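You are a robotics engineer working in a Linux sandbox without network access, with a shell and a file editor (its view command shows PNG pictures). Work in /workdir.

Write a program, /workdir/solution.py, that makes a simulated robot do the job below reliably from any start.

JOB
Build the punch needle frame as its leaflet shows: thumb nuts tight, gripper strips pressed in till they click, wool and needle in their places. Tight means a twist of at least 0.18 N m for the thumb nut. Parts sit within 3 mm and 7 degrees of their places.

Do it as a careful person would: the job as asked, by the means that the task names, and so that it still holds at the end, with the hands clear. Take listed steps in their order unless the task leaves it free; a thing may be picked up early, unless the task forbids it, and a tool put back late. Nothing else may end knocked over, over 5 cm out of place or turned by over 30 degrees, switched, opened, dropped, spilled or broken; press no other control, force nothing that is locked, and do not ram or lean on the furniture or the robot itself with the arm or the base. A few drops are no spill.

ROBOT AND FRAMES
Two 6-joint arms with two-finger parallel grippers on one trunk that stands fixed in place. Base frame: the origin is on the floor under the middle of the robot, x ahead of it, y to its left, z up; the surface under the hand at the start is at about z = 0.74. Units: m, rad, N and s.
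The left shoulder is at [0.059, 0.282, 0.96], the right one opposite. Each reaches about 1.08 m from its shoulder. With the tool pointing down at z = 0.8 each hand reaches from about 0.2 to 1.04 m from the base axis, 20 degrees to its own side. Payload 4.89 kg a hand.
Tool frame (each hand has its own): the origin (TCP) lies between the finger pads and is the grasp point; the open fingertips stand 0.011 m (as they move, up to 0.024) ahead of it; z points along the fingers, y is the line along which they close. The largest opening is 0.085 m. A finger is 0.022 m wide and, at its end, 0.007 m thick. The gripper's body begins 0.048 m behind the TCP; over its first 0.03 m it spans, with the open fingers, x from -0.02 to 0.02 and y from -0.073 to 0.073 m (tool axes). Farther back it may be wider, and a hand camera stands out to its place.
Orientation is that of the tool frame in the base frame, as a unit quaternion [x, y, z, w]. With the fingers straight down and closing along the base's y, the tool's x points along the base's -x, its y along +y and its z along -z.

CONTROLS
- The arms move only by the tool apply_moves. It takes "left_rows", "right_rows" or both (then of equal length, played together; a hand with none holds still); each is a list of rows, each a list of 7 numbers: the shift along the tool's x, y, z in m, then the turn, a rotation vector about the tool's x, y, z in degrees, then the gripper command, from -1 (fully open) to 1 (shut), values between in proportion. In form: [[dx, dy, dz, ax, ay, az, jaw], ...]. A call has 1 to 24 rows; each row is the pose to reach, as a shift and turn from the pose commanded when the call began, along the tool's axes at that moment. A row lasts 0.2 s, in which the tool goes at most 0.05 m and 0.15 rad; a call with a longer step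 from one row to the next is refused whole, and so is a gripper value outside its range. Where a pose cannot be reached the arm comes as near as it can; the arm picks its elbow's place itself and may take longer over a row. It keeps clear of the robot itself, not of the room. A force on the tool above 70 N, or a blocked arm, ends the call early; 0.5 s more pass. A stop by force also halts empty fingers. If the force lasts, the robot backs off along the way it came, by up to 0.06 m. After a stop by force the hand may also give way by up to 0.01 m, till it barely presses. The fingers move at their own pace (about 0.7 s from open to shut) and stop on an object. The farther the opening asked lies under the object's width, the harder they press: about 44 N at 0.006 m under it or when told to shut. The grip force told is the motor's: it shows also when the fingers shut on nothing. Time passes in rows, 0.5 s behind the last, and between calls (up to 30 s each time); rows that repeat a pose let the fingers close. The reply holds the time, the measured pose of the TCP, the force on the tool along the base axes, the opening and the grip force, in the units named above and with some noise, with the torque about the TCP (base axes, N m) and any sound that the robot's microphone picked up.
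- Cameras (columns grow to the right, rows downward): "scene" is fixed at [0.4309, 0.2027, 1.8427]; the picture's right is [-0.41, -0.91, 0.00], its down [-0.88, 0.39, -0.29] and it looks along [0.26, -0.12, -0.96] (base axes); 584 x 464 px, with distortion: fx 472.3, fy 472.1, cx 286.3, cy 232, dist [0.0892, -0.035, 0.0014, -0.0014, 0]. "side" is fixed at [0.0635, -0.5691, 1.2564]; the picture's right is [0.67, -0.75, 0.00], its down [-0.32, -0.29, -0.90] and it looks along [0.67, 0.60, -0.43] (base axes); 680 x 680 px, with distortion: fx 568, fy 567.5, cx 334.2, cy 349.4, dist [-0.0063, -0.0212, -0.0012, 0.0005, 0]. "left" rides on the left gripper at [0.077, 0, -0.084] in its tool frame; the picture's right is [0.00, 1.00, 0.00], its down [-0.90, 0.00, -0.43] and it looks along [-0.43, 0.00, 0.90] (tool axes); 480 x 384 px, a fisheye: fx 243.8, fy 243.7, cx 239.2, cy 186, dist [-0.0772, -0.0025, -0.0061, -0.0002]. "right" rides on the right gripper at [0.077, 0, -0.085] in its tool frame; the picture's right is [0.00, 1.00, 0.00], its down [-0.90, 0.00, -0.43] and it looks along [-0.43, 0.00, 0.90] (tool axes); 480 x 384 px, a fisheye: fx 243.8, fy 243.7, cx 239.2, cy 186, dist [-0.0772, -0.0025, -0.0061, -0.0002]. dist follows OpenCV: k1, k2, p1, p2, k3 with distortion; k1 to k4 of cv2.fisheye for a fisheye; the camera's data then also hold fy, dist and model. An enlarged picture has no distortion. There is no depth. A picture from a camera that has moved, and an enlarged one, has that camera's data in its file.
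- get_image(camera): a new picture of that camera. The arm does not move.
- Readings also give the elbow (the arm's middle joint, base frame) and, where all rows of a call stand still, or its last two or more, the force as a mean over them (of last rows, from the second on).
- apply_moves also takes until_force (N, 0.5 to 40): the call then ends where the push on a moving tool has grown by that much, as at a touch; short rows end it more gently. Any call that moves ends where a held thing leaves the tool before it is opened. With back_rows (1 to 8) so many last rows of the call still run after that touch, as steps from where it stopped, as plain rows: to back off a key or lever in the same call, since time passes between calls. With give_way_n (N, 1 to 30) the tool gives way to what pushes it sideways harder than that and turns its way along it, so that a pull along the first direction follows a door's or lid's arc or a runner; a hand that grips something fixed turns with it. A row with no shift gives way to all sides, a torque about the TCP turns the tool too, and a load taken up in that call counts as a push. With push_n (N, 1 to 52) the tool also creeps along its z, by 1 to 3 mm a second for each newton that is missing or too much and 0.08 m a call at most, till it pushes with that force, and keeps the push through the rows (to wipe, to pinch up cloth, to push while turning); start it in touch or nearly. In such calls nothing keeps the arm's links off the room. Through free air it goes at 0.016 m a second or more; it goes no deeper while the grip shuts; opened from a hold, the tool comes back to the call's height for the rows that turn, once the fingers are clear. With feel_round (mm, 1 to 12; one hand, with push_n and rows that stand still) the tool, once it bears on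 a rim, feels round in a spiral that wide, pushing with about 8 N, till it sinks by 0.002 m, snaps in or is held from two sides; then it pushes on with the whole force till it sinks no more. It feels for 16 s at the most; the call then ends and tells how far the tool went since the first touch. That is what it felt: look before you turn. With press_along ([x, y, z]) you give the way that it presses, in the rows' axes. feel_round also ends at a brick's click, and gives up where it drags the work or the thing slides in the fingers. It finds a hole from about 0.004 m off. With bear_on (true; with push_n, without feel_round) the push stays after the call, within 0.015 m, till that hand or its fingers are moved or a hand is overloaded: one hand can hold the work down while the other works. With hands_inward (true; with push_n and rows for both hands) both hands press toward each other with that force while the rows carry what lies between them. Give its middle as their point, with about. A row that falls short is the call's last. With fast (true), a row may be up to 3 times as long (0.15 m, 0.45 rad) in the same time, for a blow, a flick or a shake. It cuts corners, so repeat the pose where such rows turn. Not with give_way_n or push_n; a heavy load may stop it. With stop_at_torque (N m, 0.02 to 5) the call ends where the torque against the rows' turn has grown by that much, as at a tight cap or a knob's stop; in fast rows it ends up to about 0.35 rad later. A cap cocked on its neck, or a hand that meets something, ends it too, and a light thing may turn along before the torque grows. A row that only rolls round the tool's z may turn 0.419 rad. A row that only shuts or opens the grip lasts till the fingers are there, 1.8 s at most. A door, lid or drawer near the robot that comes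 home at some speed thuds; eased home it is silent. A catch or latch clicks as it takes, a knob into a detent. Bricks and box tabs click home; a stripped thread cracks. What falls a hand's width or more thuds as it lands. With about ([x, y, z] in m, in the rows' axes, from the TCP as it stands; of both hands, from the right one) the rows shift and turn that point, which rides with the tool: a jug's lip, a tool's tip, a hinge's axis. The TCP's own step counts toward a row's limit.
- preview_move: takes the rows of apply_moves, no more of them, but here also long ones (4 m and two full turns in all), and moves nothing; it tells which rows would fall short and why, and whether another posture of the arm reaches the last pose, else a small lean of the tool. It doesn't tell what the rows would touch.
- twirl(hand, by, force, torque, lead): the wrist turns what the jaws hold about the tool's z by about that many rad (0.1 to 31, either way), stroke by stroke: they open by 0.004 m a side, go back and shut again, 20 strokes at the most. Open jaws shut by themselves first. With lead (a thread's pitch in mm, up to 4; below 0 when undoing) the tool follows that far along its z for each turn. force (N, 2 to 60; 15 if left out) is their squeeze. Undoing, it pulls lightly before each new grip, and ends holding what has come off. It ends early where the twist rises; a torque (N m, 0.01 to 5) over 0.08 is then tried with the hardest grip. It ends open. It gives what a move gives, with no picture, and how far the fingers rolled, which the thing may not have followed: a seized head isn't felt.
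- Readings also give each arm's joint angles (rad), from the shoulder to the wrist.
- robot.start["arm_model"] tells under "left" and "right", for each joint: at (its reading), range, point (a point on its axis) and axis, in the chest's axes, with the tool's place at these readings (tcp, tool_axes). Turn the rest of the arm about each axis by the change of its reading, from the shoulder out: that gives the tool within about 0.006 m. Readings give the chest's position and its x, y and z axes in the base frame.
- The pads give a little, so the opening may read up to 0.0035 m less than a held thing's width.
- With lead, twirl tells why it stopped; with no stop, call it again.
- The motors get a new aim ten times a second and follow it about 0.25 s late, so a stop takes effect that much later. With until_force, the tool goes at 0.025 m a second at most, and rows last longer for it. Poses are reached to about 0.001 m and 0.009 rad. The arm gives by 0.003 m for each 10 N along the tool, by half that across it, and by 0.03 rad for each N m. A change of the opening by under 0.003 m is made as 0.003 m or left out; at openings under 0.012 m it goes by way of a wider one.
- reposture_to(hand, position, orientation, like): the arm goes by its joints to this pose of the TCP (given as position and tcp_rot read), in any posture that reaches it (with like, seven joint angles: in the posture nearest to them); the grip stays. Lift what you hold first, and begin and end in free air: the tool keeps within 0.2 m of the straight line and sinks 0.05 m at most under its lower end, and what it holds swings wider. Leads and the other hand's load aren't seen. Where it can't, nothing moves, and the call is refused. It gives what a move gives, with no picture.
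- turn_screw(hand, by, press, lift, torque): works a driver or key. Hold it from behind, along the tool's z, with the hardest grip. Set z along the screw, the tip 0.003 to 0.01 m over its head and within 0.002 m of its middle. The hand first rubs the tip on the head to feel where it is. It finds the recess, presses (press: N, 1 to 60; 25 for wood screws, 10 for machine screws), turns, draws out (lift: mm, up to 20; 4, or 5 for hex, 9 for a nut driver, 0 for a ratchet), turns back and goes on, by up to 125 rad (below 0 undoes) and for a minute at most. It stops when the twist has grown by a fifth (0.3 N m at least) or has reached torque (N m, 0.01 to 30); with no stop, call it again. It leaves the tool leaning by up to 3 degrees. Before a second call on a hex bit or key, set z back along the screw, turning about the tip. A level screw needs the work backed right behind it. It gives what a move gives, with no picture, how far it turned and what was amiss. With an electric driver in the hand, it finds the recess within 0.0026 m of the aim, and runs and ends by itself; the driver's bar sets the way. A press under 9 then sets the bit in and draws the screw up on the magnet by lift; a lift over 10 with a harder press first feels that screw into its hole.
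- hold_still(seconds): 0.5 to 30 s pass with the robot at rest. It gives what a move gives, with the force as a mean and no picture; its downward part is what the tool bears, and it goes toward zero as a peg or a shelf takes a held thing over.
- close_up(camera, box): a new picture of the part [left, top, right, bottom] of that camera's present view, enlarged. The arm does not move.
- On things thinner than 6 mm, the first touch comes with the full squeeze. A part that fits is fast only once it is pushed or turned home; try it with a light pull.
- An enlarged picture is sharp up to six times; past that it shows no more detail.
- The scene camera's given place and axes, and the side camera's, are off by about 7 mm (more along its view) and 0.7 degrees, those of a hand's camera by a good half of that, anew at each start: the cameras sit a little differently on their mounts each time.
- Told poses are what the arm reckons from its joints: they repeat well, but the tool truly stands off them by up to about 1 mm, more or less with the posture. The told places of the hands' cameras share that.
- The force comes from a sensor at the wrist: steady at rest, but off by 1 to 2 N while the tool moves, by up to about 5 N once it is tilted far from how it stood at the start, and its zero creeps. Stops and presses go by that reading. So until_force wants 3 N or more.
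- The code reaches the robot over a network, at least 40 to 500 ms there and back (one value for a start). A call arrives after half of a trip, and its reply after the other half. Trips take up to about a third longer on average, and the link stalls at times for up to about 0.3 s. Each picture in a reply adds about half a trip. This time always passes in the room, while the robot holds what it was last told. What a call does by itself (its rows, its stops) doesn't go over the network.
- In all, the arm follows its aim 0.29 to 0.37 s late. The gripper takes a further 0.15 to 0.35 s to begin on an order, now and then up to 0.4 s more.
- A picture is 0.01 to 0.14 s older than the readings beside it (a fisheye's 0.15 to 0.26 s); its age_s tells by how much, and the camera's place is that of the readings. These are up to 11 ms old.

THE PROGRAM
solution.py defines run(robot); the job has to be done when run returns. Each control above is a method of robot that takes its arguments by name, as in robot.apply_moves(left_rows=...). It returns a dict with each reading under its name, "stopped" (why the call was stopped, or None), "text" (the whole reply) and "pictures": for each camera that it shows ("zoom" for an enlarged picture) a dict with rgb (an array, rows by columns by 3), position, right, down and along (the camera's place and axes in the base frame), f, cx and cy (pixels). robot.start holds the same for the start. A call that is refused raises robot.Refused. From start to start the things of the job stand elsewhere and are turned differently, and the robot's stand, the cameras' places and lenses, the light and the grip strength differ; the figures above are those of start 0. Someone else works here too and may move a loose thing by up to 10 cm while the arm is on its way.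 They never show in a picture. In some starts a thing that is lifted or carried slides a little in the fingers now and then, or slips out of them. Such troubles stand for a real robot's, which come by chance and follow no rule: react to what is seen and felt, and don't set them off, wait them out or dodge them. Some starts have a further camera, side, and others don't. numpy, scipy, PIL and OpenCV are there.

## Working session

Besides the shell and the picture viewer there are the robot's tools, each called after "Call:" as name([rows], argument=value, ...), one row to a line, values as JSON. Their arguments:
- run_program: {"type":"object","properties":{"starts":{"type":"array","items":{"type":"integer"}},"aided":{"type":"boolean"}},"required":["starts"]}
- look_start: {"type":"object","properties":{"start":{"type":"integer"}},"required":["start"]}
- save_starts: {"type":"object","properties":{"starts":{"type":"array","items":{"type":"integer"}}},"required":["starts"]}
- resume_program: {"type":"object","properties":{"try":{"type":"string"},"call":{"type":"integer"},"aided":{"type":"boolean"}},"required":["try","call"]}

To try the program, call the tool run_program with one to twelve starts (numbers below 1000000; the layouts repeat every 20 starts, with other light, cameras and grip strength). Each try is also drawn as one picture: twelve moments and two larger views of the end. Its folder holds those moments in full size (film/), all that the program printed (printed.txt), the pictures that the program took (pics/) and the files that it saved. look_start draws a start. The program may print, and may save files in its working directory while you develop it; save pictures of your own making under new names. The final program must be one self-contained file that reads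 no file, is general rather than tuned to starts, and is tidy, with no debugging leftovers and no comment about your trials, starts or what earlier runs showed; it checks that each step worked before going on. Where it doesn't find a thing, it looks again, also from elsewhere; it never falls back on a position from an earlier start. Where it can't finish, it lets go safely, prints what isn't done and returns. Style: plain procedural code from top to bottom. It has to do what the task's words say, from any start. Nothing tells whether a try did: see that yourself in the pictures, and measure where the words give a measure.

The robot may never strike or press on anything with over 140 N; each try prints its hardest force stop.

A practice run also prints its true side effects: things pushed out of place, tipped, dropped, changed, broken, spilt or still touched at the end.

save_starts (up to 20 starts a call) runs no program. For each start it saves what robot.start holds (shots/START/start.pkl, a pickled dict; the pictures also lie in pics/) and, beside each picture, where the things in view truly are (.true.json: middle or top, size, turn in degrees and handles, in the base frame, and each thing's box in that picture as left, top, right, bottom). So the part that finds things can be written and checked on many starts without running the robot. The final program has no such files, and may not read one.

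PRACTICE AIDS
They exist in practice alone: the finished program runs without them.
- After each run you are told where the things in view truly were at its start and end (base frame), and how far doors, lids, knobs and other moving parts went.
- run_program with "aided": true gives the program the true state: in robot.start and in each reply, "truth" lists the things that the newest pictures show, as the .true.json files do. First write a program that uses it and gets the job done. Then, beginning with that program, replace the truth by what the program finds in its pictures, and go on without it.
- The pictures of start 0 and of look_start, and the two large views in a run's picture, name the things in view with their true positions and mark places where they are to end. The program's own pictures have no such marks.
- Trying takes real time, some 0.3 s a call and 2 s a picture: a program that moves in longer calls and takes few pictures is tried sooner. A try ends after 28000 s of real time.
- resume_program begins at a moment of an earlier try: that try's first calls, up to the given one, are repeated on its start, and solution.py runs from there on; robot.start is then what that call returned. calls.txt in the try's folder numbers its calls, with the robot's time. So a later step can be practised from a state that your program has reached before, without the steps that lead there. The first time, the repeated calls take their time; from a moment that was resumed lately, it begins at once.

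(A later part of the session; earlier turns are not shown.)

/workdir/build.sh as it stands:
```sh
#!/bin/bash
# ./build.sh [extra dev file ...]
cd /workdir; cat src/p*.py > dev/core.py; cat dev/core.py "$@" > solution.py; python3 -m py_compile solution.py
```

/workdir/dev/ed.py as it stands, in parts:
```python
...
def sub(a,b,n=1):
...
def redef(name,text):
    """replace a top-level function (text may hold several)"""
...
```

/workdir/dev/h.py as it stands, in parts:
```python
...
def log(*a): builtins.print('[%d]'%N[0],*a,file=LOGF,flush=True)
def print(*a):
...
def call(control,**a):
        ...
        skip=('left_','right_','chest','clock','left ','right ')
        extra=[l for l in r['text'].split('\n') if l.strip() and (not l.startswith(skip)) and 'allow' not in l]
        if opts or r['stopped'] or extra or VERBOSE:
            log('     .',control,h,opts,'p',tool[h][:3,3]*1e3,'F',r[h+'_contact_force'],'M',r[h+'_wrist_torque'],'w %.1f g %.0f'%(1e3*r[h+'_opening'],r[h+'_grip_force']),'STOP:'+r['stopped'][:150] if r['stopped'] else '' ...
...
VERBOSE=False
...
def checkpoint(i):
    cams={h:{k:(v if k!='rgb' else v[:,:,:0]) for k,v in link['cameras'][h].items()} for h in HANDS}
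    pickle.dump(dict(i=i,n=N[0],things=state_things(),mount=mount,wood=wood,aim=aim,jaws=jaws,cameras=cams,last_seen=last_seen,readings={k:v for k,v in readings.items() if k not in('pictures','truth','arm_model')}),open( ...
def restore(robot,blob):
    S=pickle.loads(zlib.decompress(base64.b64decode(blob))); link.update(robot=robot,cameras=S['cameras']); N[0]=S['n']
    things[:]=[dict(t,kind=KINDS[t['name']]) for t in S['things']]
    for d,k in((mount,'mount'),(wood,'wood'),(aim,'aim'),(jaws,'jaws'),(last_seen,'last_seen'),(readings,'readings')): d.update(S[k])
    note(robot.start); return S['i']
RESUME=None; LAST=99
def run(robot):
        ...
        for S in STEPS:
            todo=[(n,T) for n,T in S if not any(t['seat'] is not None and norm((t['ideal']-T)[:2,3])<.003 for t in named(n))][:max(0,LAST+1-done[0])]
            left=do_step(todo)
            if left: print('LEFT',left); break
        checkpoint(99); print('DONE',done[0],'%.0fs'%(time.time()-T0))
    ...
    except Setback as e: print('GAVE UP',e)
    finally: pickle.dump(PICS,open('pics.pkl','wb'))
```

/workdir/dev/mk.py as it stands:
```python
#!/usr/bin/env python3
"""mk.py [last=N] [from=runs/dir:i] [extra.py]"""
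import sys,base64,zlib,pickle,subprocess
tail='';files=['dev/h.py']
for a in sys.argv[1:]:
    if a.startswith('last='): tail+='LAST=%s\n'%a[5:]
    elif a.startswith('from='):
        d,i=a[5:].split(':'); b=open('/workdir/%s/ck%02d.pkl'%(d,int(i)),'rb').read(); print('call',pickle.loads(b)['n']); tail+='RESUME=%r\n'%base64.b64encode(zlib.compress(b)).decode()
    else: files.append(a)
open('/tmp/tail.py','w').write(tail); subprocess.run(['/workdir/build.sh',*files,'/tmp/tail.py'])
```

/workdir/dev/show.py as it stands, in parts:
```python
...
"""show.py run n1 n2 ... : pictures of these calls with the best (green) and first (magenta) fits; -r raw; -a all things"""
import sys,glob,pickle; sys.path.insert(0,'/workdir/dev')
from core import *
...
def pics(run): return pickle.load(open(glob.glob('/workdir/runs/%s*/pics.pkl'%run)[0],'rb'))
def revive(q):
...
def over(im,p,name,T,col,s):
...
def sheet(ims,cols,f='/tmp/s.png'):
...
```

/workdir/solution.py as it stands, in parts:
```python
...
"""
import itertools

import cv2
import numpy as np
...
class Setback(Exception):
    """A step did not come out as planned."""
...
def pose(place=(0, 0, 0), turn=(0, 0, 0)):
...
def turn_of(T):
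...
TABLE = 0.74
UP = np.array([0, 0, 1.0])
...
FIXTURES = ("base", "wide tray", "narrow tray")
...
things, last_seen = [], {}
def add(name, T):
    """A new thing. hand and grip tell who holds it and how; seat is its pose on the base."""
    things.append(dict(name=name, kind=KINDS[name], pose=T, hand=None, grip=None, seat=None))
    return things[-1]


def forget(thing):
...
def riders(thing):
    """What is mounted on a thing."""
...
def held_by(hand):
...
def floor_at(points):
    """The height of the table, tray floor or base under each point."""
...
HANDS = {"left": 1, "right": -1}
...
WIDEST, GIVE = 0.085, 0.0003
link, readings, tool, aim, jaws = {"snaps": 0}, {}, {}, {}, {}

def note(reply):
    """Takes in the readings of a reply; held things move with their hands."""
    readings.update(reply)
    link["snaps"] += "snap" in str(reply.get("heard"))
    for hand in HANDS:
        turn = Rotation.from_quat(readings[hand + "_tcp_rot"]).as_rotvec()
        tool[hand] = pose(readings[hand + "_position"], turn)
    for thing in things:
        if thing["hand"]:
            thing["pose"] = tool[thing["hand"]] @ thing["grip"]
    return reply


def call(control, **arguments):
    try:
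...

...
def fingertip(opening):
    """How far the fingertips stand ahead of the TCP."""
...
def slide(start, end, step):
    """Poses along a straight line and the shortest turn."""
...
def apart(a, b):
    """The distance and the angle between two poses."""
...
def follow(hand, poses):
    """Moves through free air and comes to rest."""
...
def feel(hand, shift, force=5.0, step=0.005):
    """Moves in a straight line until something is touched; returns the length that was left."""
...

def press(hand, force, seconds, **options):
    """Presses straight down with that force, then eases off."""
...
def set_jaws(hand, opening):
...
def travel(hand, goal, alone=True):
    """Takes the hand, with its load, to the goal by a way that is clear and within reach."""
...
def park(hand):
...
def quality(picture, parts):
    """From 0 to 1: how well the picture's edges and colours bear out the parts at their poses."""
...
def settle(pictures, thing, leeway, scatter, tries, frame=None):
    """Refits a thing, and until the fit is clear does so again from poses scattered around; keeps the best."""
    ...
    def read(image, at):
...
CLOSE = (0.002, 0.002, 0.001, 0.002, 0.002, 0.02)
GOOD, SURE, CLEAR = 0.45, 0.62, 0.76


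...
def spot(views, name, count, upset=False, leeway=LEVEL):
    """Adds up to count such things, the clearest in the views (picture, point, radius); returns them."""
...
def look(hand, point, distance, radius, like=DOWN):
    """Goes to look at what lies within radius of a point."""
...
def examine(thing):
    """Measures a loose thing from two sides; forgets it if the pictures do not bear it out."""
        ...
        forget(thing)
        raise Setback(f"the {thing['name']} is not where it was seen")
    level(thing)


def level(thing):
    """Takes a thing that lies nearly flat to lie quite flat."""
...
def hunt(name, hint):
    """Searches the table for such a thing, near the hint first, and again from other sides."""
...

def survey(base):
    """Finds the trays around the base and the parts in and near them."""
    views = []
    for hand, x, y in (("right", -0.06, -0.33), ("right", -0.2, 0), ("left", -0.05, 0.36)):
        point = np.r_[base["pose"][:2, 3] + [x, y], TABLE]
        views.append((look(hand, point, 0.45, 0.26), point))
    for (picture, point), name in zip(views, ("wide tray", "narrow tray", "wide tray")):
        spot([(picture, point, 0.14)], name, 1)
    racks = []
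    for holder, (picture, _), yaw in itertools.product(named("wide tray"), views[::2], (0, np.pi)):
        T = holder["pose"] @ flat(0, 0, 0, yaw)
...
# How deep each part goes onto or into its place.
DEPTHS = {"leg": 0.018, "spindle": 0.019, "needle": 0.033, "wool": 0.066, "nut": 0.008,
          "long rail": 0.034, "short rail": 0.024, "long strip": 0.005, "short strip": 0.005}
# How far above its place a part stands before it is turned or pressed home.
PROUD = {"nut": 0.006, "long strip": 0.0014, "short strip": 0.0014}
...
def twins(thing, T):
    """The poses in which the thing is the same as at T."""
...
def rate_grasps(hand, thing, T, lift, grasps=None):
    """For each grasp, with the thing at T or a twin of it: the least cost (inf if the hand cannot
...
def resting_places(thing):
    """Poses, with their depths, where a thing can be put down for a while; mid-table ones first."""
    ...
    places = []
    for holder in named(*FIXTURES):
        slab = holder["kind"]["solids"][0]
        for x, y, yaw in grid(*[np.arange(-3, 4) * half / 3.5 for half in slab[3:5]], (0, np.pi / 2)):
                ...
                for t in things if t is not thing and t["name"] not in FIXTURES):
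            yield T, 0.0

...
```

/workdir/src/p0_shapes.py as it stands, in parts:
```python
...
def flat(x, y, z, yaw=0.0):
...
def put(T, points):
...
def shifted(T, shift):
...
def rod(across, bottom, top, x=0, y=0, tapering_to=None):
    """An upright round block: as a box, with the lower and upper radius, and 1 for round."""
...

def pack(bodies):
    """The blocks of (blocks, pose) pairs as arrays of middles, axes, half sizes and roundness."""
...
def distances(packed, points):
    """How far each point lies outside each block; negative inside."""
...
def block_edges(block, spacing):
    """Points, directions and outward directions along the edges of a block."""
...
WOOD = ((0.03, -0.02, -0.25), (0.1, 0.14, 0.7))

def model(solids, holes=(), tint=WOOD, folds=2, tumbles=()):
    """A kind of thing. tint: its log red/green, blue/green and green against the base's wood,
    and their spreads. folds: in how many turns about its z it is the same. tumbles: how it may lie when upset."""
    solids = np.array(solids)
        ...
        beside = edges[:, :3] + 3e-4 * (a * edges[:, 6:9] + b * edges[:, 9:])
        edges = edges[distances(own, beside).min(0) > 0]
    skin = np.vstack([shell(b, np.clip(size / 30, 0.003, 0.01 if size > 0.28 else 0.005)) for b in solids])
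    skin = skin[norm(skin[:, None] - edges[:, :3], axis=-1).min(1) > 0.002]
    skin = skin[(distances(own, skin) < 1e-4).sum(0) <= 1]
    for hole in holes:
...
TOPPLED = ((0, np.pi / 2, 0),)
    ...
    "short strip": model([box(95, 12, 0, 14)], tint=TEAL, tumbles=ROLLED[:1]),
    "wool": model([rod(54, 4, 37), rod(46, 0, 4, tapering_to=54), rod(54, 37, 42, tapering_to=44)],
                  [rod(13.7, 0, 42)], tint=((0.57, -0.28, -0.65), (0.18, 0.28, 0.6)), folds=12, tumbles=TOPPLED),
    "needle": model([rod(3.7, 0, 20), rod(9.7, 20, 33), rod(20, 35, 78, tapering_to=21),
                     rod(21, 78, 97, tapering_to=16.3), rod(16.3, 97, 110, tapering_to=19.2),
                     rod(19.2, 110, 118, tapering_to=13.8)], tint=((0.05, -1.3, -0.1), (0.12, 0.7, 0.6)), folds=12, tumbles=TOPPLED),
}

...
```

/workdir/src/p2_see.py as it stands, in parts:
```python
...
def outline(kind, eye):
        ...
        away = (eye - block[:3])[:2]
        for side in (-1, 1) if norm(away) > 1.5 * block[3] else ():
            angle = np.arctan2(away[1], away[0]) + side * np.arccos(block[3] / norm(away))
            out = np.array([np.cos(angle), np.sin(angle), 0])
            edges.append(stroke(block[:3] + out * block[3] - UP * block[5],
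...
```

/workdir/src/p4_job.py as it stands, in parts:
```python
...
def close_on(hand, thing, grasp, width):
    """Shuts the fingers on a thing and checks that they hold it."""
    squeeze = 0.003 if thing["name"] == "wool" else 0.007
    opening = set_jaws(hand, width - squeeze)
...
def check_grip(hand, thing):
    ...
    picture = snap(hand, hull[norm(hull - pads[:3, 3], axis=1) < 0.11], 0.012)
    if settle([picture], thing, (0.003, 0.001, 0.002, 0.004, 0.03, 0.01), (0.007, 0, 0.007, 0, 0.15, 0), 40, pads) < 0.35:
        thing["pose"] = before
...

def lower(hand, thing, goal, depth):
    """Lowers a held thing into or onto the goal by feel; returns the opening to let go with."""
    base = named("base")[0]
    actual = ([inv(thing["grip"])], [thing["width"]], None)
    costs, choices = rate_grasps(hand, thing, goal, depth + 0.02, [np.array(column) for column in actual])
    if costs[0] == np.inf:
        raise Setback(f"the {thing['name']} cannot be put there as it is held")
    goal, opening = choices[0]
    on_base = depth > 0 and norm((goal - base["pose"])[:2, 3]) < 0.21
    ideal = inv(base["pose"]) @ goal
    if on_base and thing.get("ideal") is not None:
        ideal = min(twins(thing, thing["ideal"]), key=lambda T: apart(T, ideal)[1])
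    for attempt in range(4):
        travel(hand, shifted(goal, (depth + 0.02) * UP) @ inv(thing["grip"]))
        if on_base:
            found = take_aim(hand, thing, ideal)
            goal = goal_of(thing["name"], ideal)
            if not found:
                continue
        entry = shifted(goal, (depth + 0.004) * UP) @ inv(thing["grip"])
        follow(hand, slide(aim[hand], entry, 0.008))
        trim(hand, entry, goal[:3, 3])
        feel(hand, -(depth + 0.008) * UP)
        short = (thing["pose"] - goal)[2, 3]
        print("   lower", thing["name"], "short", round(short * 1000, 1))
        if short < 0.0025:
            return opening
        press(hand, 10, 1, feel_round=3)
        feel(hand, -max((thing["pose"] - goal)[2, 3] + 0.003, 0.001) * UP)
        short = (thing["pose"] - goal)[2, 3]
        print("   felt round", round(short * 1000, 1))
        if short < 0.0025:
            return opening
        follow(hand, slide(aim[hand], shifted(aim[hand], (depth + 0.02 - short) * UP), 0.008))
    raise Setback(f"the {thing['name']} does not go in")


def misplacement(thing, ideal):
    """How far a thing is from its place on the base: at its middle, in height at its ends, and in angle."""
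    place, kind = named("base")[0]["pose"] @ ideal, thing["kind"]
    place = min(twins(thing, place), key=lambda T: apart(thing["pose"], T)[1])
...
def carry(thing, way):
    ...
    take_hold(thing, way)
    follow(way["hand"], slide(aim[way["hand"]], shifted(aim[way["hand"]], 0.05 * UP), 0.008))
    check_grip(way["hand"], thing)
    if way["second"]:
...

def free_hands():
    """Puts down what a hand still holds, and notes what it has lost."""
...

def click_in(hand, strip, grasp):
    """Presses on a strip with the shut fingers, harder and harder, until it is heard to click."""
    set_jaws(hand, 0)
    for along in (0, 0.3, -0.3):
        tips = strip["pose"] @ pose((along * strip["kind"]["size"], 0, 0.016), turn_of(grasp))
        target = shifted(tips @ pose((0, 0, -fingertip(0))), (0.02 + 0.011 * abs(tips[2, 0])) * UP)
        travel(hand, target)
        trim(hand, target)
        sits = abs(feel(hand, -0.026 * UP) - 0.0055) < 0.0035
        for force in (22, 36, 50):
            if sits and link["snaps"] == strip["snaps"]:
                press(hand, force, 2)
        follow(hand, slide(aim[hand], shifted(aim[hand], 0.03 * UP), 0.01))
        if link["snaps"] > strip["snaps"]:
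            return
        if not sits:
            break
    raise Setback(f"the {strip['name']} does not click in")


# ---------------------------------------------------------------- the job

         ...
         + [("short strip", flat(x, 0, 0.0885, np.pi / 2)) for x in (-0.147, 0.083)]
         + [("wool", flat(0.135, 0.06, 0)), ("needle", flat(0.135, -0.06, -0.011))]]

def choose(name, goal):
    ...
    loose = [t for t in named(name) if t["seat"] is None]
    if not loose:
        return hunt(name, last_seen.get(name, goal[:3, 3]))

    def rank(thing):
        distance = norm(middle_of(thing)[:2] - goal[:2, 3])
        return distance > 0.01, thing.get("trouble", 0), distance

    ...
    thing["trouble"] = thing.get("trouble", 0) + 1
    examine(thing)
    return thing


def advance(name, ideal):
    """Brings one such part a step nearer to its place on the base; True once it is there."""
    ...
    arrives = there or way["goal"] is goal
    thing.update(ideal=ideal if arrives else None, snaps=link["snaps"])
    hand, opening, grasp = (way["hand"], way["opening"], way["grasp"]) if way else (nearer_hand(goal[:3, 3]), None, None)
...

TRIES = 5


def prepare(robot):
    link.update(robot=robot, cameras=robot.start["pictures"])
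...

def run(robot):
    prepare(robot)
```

View /tmp/s.png

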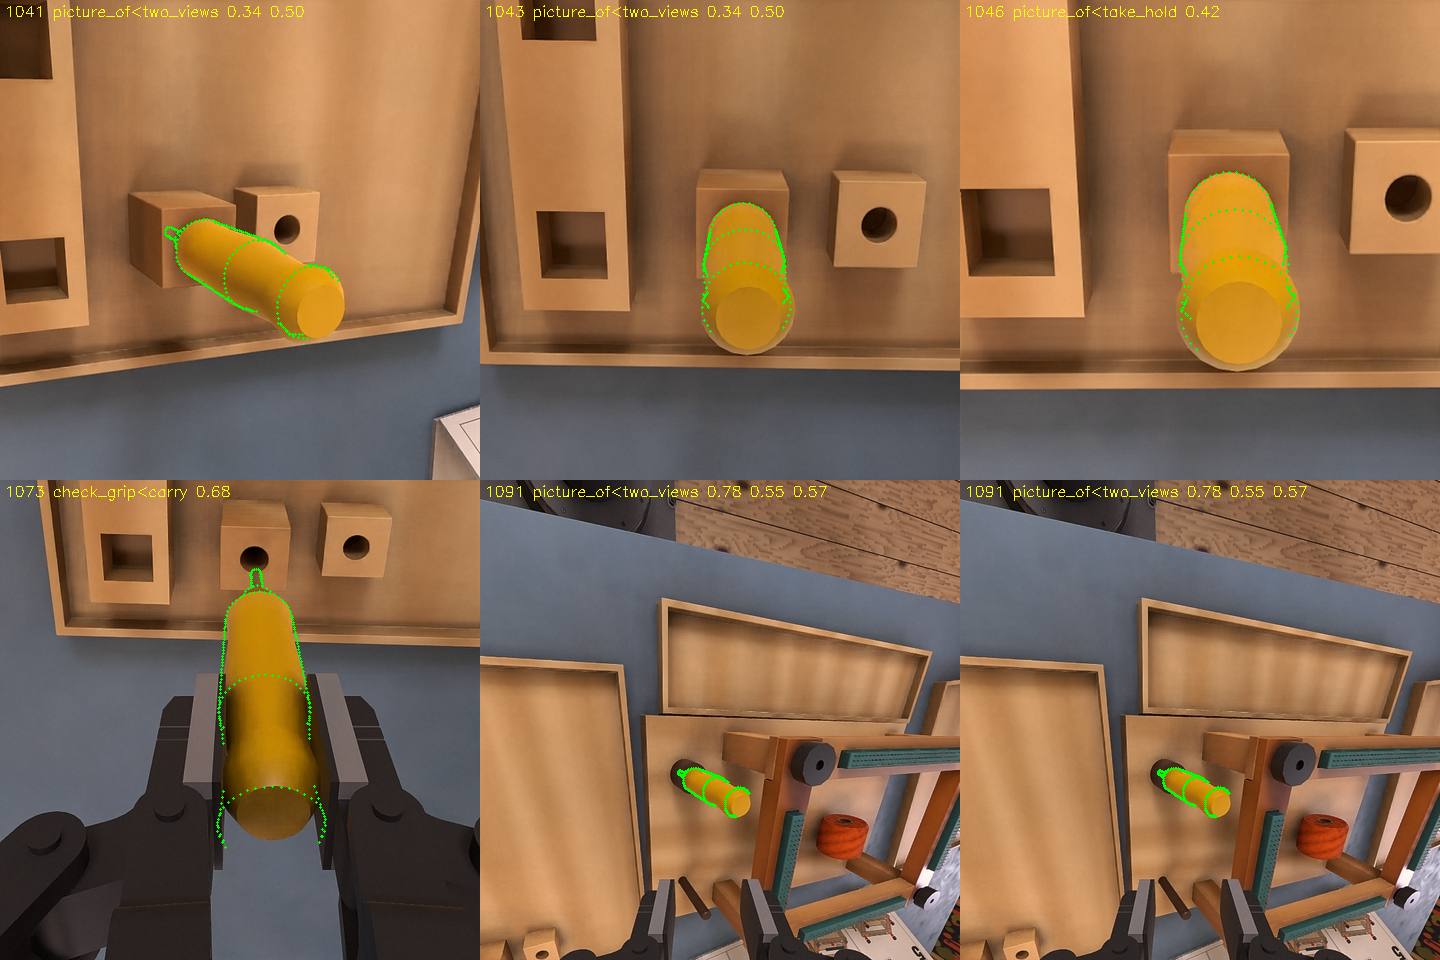

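```bash
cd /workdir; cat > /tmp/e.py <<'E'
import sys; sys.path.insert(0,'/workdir/dev')
from ed import *
# --- turned parts
sub('''def pack(bodies):''','''def lathe(*profile):
    """The round blocks of a turned part, from pairs of diameter and height in mm."""
    return [rod(d0, z0, z1, tapering_to=d1) for (d0, z0), (d1, z1) in zip(profile, profile[1:]) if z1 > z0]


def pack(bodies):''')
sub('''def model(solids, holes=(), tint=WOOD, folds=2, tumbles=()):
    """A kind of thing. tint: its log red/green, blue/green and green against the base's wood,
    and their spreads. folds: in how many turns about its z it is the same. tumbles: how it may lie when upset."""''',
'''def model(solids, holes=(), tint=WOOD, folds=2, tumbles=(), rims=None):
    """A kind of thing. tint: its log red/green, blue/green and green against the base's wood,
    and their spreads. folds: in how many turns about its z it is the same. tumbles: how it may lie
    when upset. rims: the only edges of a smoothly turned part, as diameters and heights."""''')
sub('''        edges = edges[distances(own, beside).min(0) > 0]
''','''        edges = edges[distances(own, beside).min(0) > 0]
    if rims:
        edges = np.vstack([np.split(block_edges(rod(across, z, z), spacing), 2)[0] for across, z in rims])
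''')
sub('''    "wool": model([rod(54, 4, 37), rod(46, 0, 4, tapering_to=54), rod(54, 37, 42, tapering_to=44)],
                  [rod(13.7, 0, 42)], tint=((0.57, -0.28, -0.65), (0.18, 0.28, 0.6)), folds=12, tumbles=TOPPLED),
    "needle": model([rod(3.7, 0, 20), rod(9.7, 20, 33), rod(20, 35, 78, tapering_to=21),
                     rod(21, 78, 97, tapering_to=16.3), rod(16.3, 97, 110, tapering_to=19.2),
                     rod(19.2, 110, 118, tapering_to=13.8)], tint=((0.05, -1.3, -0.1), (0.12, 0.7, 0.6)), folds=12, tumbles=TOPPLED),
''','''    "wool": model(lathe((46, 0), (54, 4), (54, 37), (44, 42)), [rod(13.7, 0, 42)],
                  tint=((0.57, -0.28, -0.65), (0.18, 0.28, 0.6)), folds=12, tumbles=TOPPLED),
    "needle": model(lathe((3.7, 0), (3.7, 20), (9.7, 20), (9.7, 35), (20, 35), (21, 78), (16.3, 97), (19.2, 110), (13.8, 118)),
                    tint=((0.05, -1.3, -0.1), (0.12, 0.7, 0.6)), folds=12, tumbles=TOPPLED,
                    rims=((20, 35), (19.2, 110), (13.8, 118))),
''')
sub('''        for side in (-1, 1) if norm(away) > 1.5 * block[3] else ():
            angle = np.arctan2(away[1], away[0]) + side * np.arccos(block[3] / norm(away))
''','''        radius_at_eye = block[3:5].mean() + (block[4] - block[3]) * (eye[2] - block[2]) / (2 * block[5])
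        for side in (-1, 1) if norm(away) > 1.1 * abs(radius_at_eye) else ():
            angle = np.arctan2(away[1], away[0]) + side * np.arccos(radius_at_eye / norm(away))
''')
E
python3 /tmp/e.py; ./build.sh; cat > /tmp/t.py <<'E'
import sys; sys.path.insert(0,'/workdir/dev')
from show import *
np.set_printoptions(precision=1,suppress=True,linewidth=200)
P={q['n']:q for q in pics('017')}
ims=[]
for ns in ((1041,1043),(1046,),(1073,)):
    ps=[revive(P[n]) for n in ns]; t=named('needle')[0]
    if ns[0]<1070:
        t['pose']=flat(.7102,-.2393,.750)
        s=refit(ps,t,(.003,.003,.0001,.0001,.0001,.0001),.002)
    else:
        t['pose']=shifted(t['pose'],[0,0,-.003]); s=refit(ps,t,(.001,.001,.0001,.0001,.0001,.0001),.002)
    print(ns,s,t['pose'][:3,3]*1e3)
    for p in ps:
        c=pixels(p,put(inv(eye_of(p)),middle_of(t)+[0,0,.02])); k=2.2 if ns[0]<1070 else 1.3; im=cv2.resize(p['rgb'],None,fx=k,fy=k,interpolation=cv2.INTER_CUBIC); over(im,p,'needle',t['pose'],(0,255,0),k)
        x,y=np.clip((c*k).astype(int)-240,0,im.shape[0]-480); ims.append(im[y:y+480,x:x+480])
sheet(ims,2)
E
python3 /tmp/t.py
```

```text
(1041, 1043) 0.6540603059271488 [ 710.6 -239.7  750. ]
(1046,) 0.6725313572626243 [ 710.8 -239.4  750. ]
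(1073,) 0.6223326027729319 [ 709.5 -239.6  800.6]
```

View /tmp/s.png

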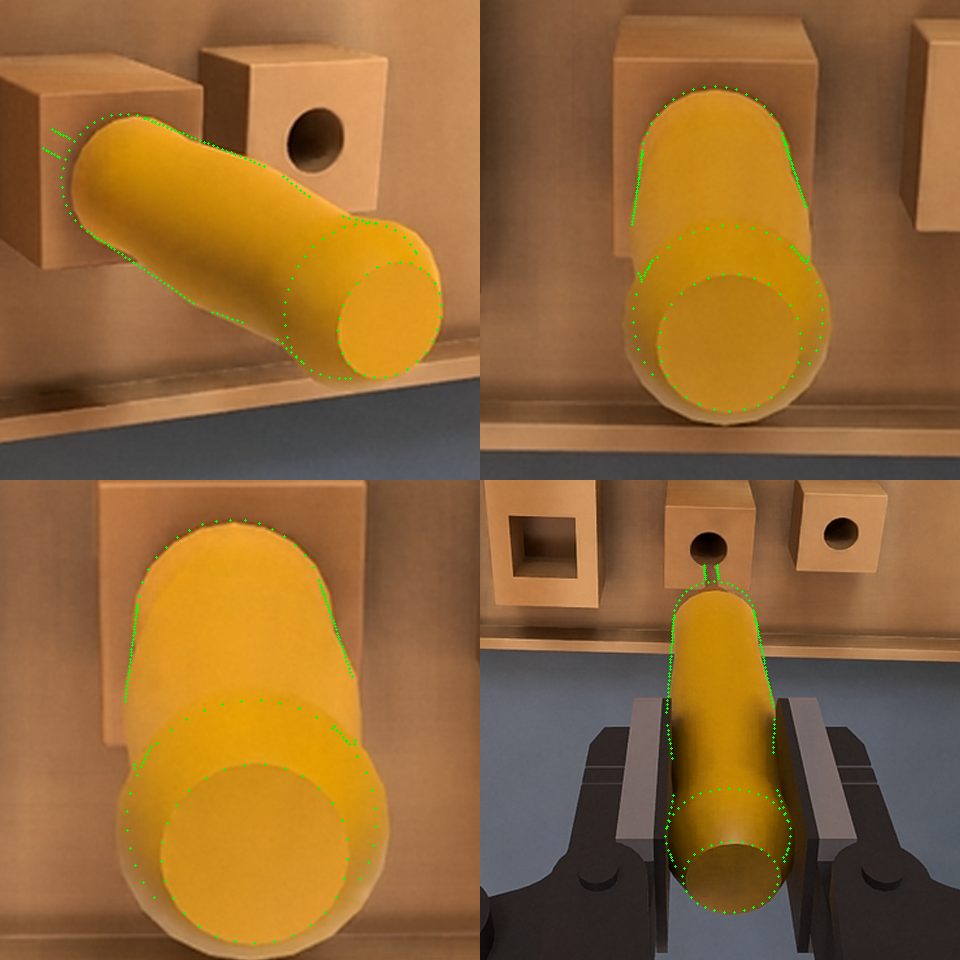

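```bash
cd /workdir; cat > /tmp/t.py <<'E'
import sys; sys.path.insert(0,'/workdir/dev')
from show import *
np.set_printoptions(precision=2,suppress=True,linewidth=200)
P={q['n']:q for q in pics('017')}
R={n:revive(P[n]) for n in (1041,1043,1046,1051,1053,1073,1075)}
def ev(v,show=False):
    d0,z0,d1,z1,d2,d3,d4,z4,d5,z5=v
    K=model(lathe((3.7,0),(3.7,20),(9.7,20),(9.7,z0),(d0,z0),(d1,z1),(d2,78),(d3,97),(d4,z4),((d4+d5)/2,(z4+z5)/2),(d5,z5)),tint=((0.05, -1.3, -0.1), (0.12, 0.7, 0.6)), folds=12,rims=((d1,z1),(d4,z4),(d5,z5)))
    KINDS['needle']=K; S=[]; ims=[]
    for ns in ((1041,1043),(1046,),(1073,)):
        revive(P[ns[0]]); ps=[R[n] for n in ns]; t=named('needle')[0]
        if ns[0]<1070: t['pose']=flat(.7106,-.2396,.750)
        else: t['pose']=shifted(t['pose'],[0,0,-.003])
        S.append(refit(ps,t,(.002,.002,.0001,.0001,.0001,.0001),.001))
        for p in ps if show else ():
            c=pixels(p,put(inv(eye_of(p)),middle_of(t)+[0,0,.02])); k=2.2 if ns[0]<1070 else 1.3; im=cv2.resize(p['rgb'],None,fx=k,fy=k,interpolation=cv2.INTER_CUBIC); over(im,p,'needle',t['pose'],(0,255,0),k)
            x,y=np.clip((c*k).astype(int)-240,0,im.shape[0]-480); ims.append(im[y:y+480,x:x+480])
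    if show: sheet(ims,2); print(S)
    return np.mean(S)
v=np.array([17,35,20,40,21,16.3,20,111,13.8,118.]); b=ev(v)
for step in (1,.5,.5):
    for i in range(10):
        for s in (-1,1):
            while True:
                w=v.copy(); w[i]+=s*step*(2 if i in(1,3) else 1)
                if w[3]<=w[1]: break
                e=ev(w)
                if e>b+.002: b,v=e,w
                else: break
    print(b,v)
ev(v,True)
E
timeout 500 python3 /tmp/t.py
```

```text
0.8488476237448171 [ 17.   35.   20.   40.   21.   16.3  21.  112.   13.8 118. ]
0.8557175334676881 [ 17.   35.   20.   40.   21.   17.3  21.  112.   13.8 118. ]
0.8557175334676881 [ 17.   35.   20.   40.   21.   17.3  21.  112.   13.8 118. ]
[np.float64(0.8253839264425824), np.float64(0.8947450443321626), np.float64(0.8470236296283196)]
```

View /tmp/s.png

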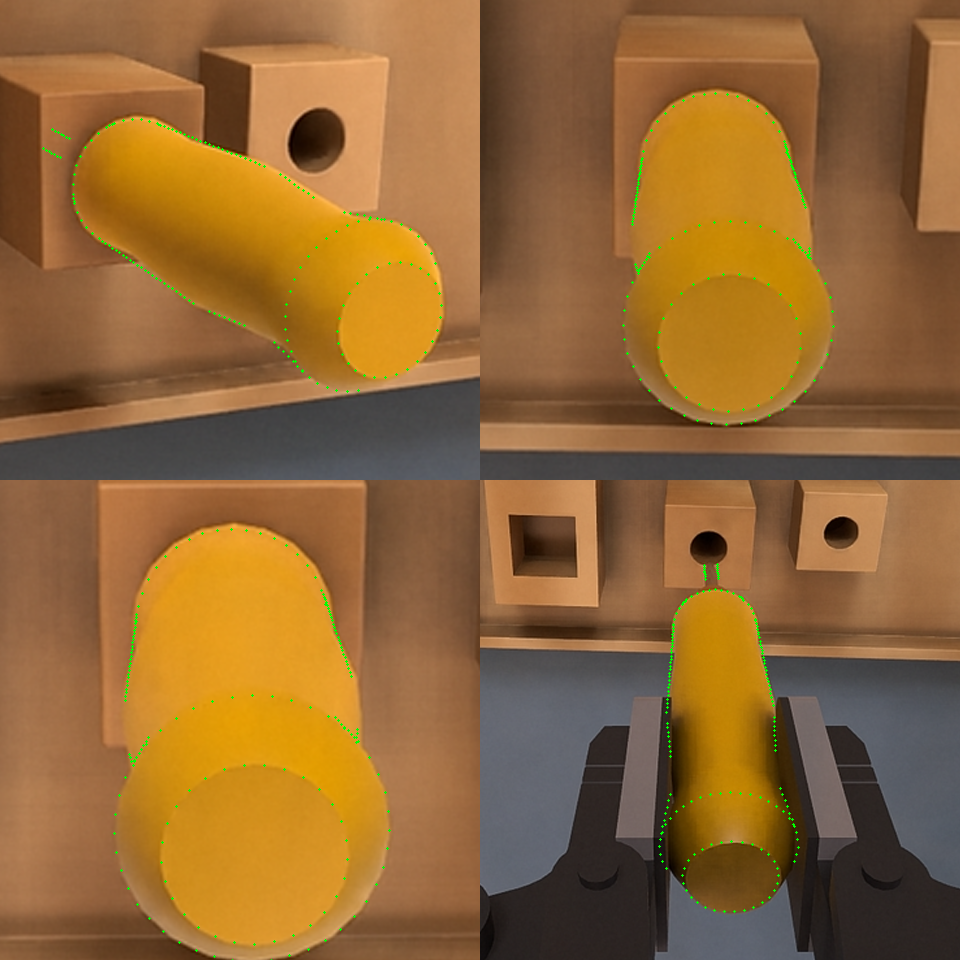

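```bash
cd /workdir; cat > /tmp/e.py <<'E'
import sys; sys.path.insert(0,'/workdir/dev')
from ed import *
sub('''lathe((3.7, 0), (3.7, 20), (9.7, 20), (9.7, 35), (20, 35), (21, 78), (16.3, 97), (19.2, 110), (13.8, 118)),''',
'''lathe((3.7, 0), (3.7, 20), (9.7, 20), (9.7, 36), (17, 36), (20, 40), (21, 78), (17.3, 97),
                          (21, 112), (17.4, 115), (13.8, 118)),''')
sub('rims=((20, 35), (19.2, 110), (13.8, 118))','rims=((20, 40), (21, 112), (13.8, 118))')
sub('"needle": 0.033','"needle": 0.036')
sub('-0.06, -0.011','-0.06, -0.014')
# clicks
sub('link, readings, tool, aim, jaws = {"snaps": 0}, {}, {}, {}, {}','link, readings, tool, aim, jaws, clicks = {}, {}, {}, {}, {}, []')
sub('''    link["snaps"] += "snap" in str(reply.get("heard"))
''','')
sub('''        tool[hand] = pose(readings[hand + "_position"], turn)
''','''        tool[hand] = pose(readings[hand + "_position"], turn)
        if "snap" in str(reply.get("heard")):
            clicks.append(tool[hand][:3, 3])
''')
sub('''def call(control, **arguments):''','''def clicked(place):
    """Whether a click has been heard while a hand worked at that place."""
    return any(norm(click - place[:3, 3]) < 0.075 for click in clicks)


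def call(control, **arguments):''')
sub('''def press(hand, force''','''def rise(hand, height):
    """Lifts the hand by feel; False if something holds it down."""
    return feel(hand, height * UP, 8) == 0


def press(hand, force''')
# measure
redef('measure','''
def measure(pictures, thing, stages=LYING, frame=None):
    """Fits a thing with more and more freedom while the fit is not good enough for the next stage to be
    left out; a freer fit counts only if it is clearly better. Returns the quality."""
    start, score = thing["pose"], -1
    for enough, leeway, scatter, tries in stages:
        if score < enough:
            kept, thing["pose"] = thing["pose"], thing["pose"] if score > GOOD else start
            freer = settle(pictures, thing, leeway, scatter, tries, frame)
            thing["pose"], score = (thing["pose"], freer) if freer > score + 0.06 else (kept, score)
    return score
''')
sub('''GOOD, SURE, CLEAR = 0.45, 0.62, 0.76
''','''GOOD, CLEAR = 0.45, 0.76
# Stages of a fit (see measure): flat or anyhow on the table; unmoved, slid or swung in the fingers.
LYING = [(0, (0.004, 0.004, 0.001, 0.002, 0.002, 0.04), (0.004, 0.004, 0.001, 0, 0, 0.04), 6),
         (CLEAR, (0.005, 0.005, 0.005, 0.04, 0.04, 0.05), (0.005, 0.005, 0.005, 0.06, 0.06, 0.06), 16)]
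HELD = [(0, (0.001, 0.0005, 0.0003, 0.002, 0.003, 0.004), (0, 0, 0, 0, 0, 0), 1),
        (CLEAR, (0.003, 0.001, 0.001, 0.004, 0.03, 0.01), (0.007, 0, 0.007, 0, 0.15, 0), 36),
        (GOOD, (0.003, 0.001, 0.003, 0.004, 0.1, 0.01), (0.007, 0, 0.007, 0, 0.9, 0), 50)]
''')
sub('''settle([picture], thing, (0.003, 0.001, 0.002, 0.004, 0.03, 0.01), (0.007, 0, 0.007, 0, 0.15, 0), 40, pads) < 0.35''','''measure([picture], thing, HELD, pads) < 0.35''')
sub('squeeze = 0.003 if','squeeze = 0.0045 if')
# survey split
sub('''def survey(base):
    """Finds the trays around the base and the parts in and near them."""
    views = []
''','''def find_trays(base):
    """Finds the trays around the base; returns the views taken."""
    views = []
''')
sub('''    for (picture, point), name in zip(views, ("wide tray", "narrow tray", "wide tray")):
        spot([(picture, point, 0.14)], name, 1)
    racks = []
''','''    things[:] = [t for t in things if "tray" not in t["name"]]
    for (picture, point), name in zip(views, ("wide tray", "narrow tray", "wide tray")):
        spot([(picture, point, 0.14)], name, 1)
    return views


def survey(base):
    """Finds the trays and the parts in and near them."""
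    views, racks = find_trays(base), []
''')
sub('''    for holder in named(*FIXTURES):
        slab''','''    framed = any("rail" in t["name"] for t in riders(base))
    for holder in named(*FIXTURES[framed:]):
        slab''')
sub('yield T, 0.0','yield T, SETTING_DOWN')
sub('''# How far above its place''','''SETTING_DOWN = 0.02
# How far above its place''')
redef('lower','''
def lower(hand, thing, goal, depth):
    """Lowers a held thing into or onto the goal by feel; returns the opening to let go with."""
    base = named("base")[0]
    actual = ([inv(thing["grip"])], [thing["width"]], None)
    costs, choices = rate_grasps(hand, thing, goal, depth + 0.02, [np.array(column) for column in actual])
    if costs[0] == np.inf:
        raise Setback(f"the {thing['name']} cannot be put there as it is held")
    goal, opening = choices[0]
    ideal = inv(base["pose"]) @ goal
    if thing["ideal"] is not None:
        ideal = min(twins(thing, thing["ideal"]), key=lambda T: apart(T, ideal)[1])

    def still_to_go():
        return (put(thing["pose"], thing["kind"]["hull"]) - put(goal, thing["kind"]["hull"]))[:, 2].max()

    for _ in range(4):
        travel(hand, shifted(goal, (depth + 0.02) * UP) @ inv(thing["grip"]))
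        if floor_at(goal[None, :3, 3])[0] > TABLE + 0.02:
            found = take_aim(hand, thing, ideal)
            goal = goal_of(thing["name"], ideal)
            if not found:
                continue
        entry = shifted(goal, (depth + 0.004) * UP) @ inv(thing["grip"])
        follow(hand, slide(aim[hand], entry, 0.008))
        trim(hand, entry, goal[:3, 3])
        feel(hand, -(depth + 0.01) * UP)
        print("   lower", thing["name"], "short", round(still_to_go() * 1000, 1))
        if still_to_go() < 0.0025:
            return opening
        press(hand, 10, 1, feel_round=3)
        feel(hand, -max(still_to_go() + 0.004, 0.001) * UP)
        if "strip" in thing["name"] and clicked(goal):
            return opening
        if thing["kind"]["size"] > 0.09:
            check_grip(hand, thing)
        print("   felt round", round(still_to_go() * 1000, 1))
        if still_to_go() < depth / 2 or not rise(hand, depth + 0.012 - (thing["pose"] - goal)[2, 3]):
            return opening
    raise Setback(f"the {thing['name']} does not go in")
''')
sub('''    follow(way["hand"], slide(aim[way["hand"]], shifted(aim[way["hand"]], 0.05 * UP), 0.008))
''','''    if not rise(way["hand"], 0.05):
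        let_go(way["hand"], way["opening"], 0.04 * UP)
        raise Setback(f"the {thing['name']} is stuck")
''')
redef('free_hands','''
def set_down(hand, thing):
    """Puts a held thing back, or on a free place; failing that, sets it down there just as it is held."""
    thing["ideal"], places = None, list(itertools.islice(resting_places(thing), 8))
    for place, depth in [(thing["origin"], DEPTHS["needle"]), *places]:
        with suppress(Setback):
            if holds(hand, thing):
                return let_go(hand, lower(hand, thing, place, depth), 0.04 * UP)
    for place, _ in places[::-1]:
        with suppress(Setback):
            if holds(hand, thing):
                travel(hand, shifted(aim[hand], place[:3, 3] + 0.1 * UP - middle_of(thing)))
                break
    if holds(hand, thing):
        feel(hand, (TABLE - middle_of(thing)[2]) * UP)
    forget(thing)
    let_go(hand, thing["width"] + 0.012, 0.03 * UP)


def regroup():
    """After a setback: lifts the hands, sees whether the base has moved, and empties the hands."""
    base = named("base")[0]
    before = base["pose"]
    call("hold_still", seconds=0.5)
    for hand in HANDS:
        if held_by(hand) and not holds(hand, held_by(hand)):
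            forget(held_by(hand))
        if tool[hand][2, 3] < 0.89:
            rise(hand, 0.91 - tool[hand][2, 3])
    with suppress(Setback):
        hand = "right" if held_by("left") else "left"
        check_base(hand, [look(hand, before[:3, 3], 0.42, 0.22)])
        if apart(before, base["pose"])[0] > 0.005:
            find_trays(base)
    for hand in HANDS:
        if held_by(hand):
            with suppress(Setback):
                set_down(hand, held_by(hand))
''')
sub('import itertools\n','import itertools\nfrom contextlib import suppress\n')
sub('hand=None, grip=None, seat=None))','hand=None, grip=None, seat=None, ideal=None))')
redef('click_in','''
def click_in(hand, strip, grasp):
    """Presses on a strip with the shut fingers, harder and harder, until it is heard to click."""
    for along in (0, 0.3, -0.3):
        if clicked(strip["pose"]):
            return
        set_jaws(hand, 0)
        tips = strip["pose"] @ pose((along * strip["kind"]["size"], 0, 0.016), turn_of(grasp))
        target = shifted(tips @ pose((0, 0, -fingertip(0))), (0.02 + 0.011 * abs(tips[2, 0])) * UP)
        travel(hand, target)
        trim(hand, target)
        sits = abs(feel(hand, -0.026 * UP) - 0.0055) < 0.0035
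        for force in (22, 36, 50):
            if sits and not clicked(strip["pose"]):
                press(hand, force, 2)
        follow(hand, slide(aim[hand], shifted(aim[hand], 0.03 * UP), 0.01))
        if not sits:
            break
    if not clicked(strip["pose"]):
        raise Setback(f"the {strip['name']} does not click in")
''')
sub('thing.update(ideal=ideal if arrives else None, snaps=link["snaps"])','thing["ideal"] = ideal if arrives else None')
sub('''    if not loose:
        return hunt(name, last_seen.get(name, goal[:3, 3]))
''','''    if not loose:
        if name in last_seen:
            with suppress(Setback):
                return examine(add(name, goal))
        return hunt(name, last_seen.get(name, goal[:3, 3]))
''')
sub('''    examine(thing)
    return thing


def advance''','''    return examine(thing)


def advance''')
sub('''        raise Setback(f"the {thing['name']} is not where it was seen")
    level(thing)
''','''        raise Setback(f"the {thing['name']} is not where it was seen")
    level(thing)
    return thing
''')
sub('''                examine(thing)
                return thing
''','''                return examine(thing)
''')
sub('''    return any(norm(click''','''    return any(norm(click''')
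redef('do_step','''
def missing(parts):
    """Those of the parts that are not mounted yet."""
    return [(name, ideal) for name, ideal in parts
            if not any(t["seat"] is not None and apart(t["ideal"], ideal)[0] < 0.003 for t in named(name))]


def do_step(parts):
    """Mounts the parts of a step, coming back later to one that gives trouble."""
    queue = [(name, ideal, 1) for name, ideal in missing(parts)]
    while queue:
        name, ideal, tries = queue.pop(0)
        try:
            if advance(name, ideal):
                continue
            turn = 0
        except Setback as setback:
            print(f"Setback: {setback}.")
            regroup()
            turn = len(queue) if tries > 2 else 0
        if tries < TRIES:
            queue.insert(turn, (name, ideal, tries + 1))
''')
sub('''

TRIES = 5
''','')
sub('''         + [("wool", flat(0.135, 0.06, 0)), ("needle", flat(0.135, -0.06, -0.014))]]
''','''         + [("wool", flat(0.135, 0.06, 0)), ("needle", flat(0.135, -0.06, -0.014))]]
TRIES = 6
''')
redef('run','''
def run(robot):
    try:
        prepare(robot)
        for parts in STEPS:
            do_step(parts)
            if missing(parts):
                break
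    except Setback as setback:
        print(f"Giving up: {setback}.")
    for hand in HANDS:
        with suppress(Setback):
            park(hand)
    left = [name for parts in STEPS for name, _ in missing(parts)]
    print("Not mounted: " + ", ".join(left) + "." if left else "The frame is built.")
''')
E
python3 /tmp/e.py
python3 - <<'E'
import re
s=open('/workdir/dev/h.py').read()
s=s.replace("and 'allow' not in l]","and 'allow' not in l and 'stops so far' not in l]")
s=s.replace("""            todo=[(n,T) for n,T in S if not any(t['seat'] is not None and norm((t['ideal']-T)[:2,3])<.003 for t in named(n))][:max(0,LAST+1-done[0])]
            left=do_step(todo)
            if left: print('LEFT',left); break""","""            todo=missing(S)[:max(0,LAST+1-done[0])]
            do_step(todo)
            if missing(todo): print('LEFT',[n for n,_ in missing(todo)]); break""")
s=s.replace("cameras=cams,last_seen=last_seen,","cameras=cams,last_seen=last_seen,clicks=clicks,")
s=s.replace("    note(robot.start); return S['i']","    clicks[:]=S.get('clicks',[]); note(robot.start); return S['i']")
s=s.replace("things[:]=[dict(t,kind=KINDS[t['name']]) for t in S['things']]","things[:]=[dict({'ideal':None},**t,kind=KINDS[t['name']]) for t in S['things']]")
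s=s.replace("if opts or r['stopped'] or extra or VERBOSE:","if opts or r['stopped'] or extra or VERBOSE or norm(r[h+'_contact_force'])>8:")
s=s.replace("    finally: pickle.dump","    except Exception: log(traceback.format_exc()); raise\n    finally: pickle.dump")
open('/workdir/dev/h.py','w').write(s)
E
tail -30 src/p4_job.py; python3 dev/mk.py; python3 -m pyflakes solution.py 2>/dev/null | head; grep -n "snaps\|free_hands" solution.py
```

```text
            turn = len(queue) if tries > 2 else 0
        if tries < TRIES:
            queue.insert(turn, (name, ideal, tries + 1))


def prepare(robot):
    link.update(robot=robot, cameras=robot.start["pictures"])
    note(robot.start)
    for hand in HANDS:
        aim[hand], jaws[hand] = tool[hand], readings[hand + "_opening"]
    for hand in HANDS:
        park(hand)
        set_jaws(hand, 0.02)
    survey(find_base())


def run(robot):
    try:
        prepare(robot)
        for parts in STEPS:
            do_step(parts)
            if missing(parts):
                break
    except Setback as setback:
        print(f"Giving up: {setback}.")
    for hand in HANDS:
        with suppress(Setback):
            park(hand)
    left = [name for parts in STEPS for name, _ in missing(parts)]
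    print("Not mounted: " + ", ".join(left) + "." if left else "The frame is built.")
```

```bash
cd /workdir; python3 - <<'E'
import sys; sys.path.insert(0,'/workdir/dev')
from ed import *
sub('[(thing["origin"], DEPTHS["needle"]), *places]','[(thing["origin"], max(DEPTHS[thing["name"]], SETTING_DOWN)), *places]')
E
python3 dev/mk.py
```

```text
(no output)
```

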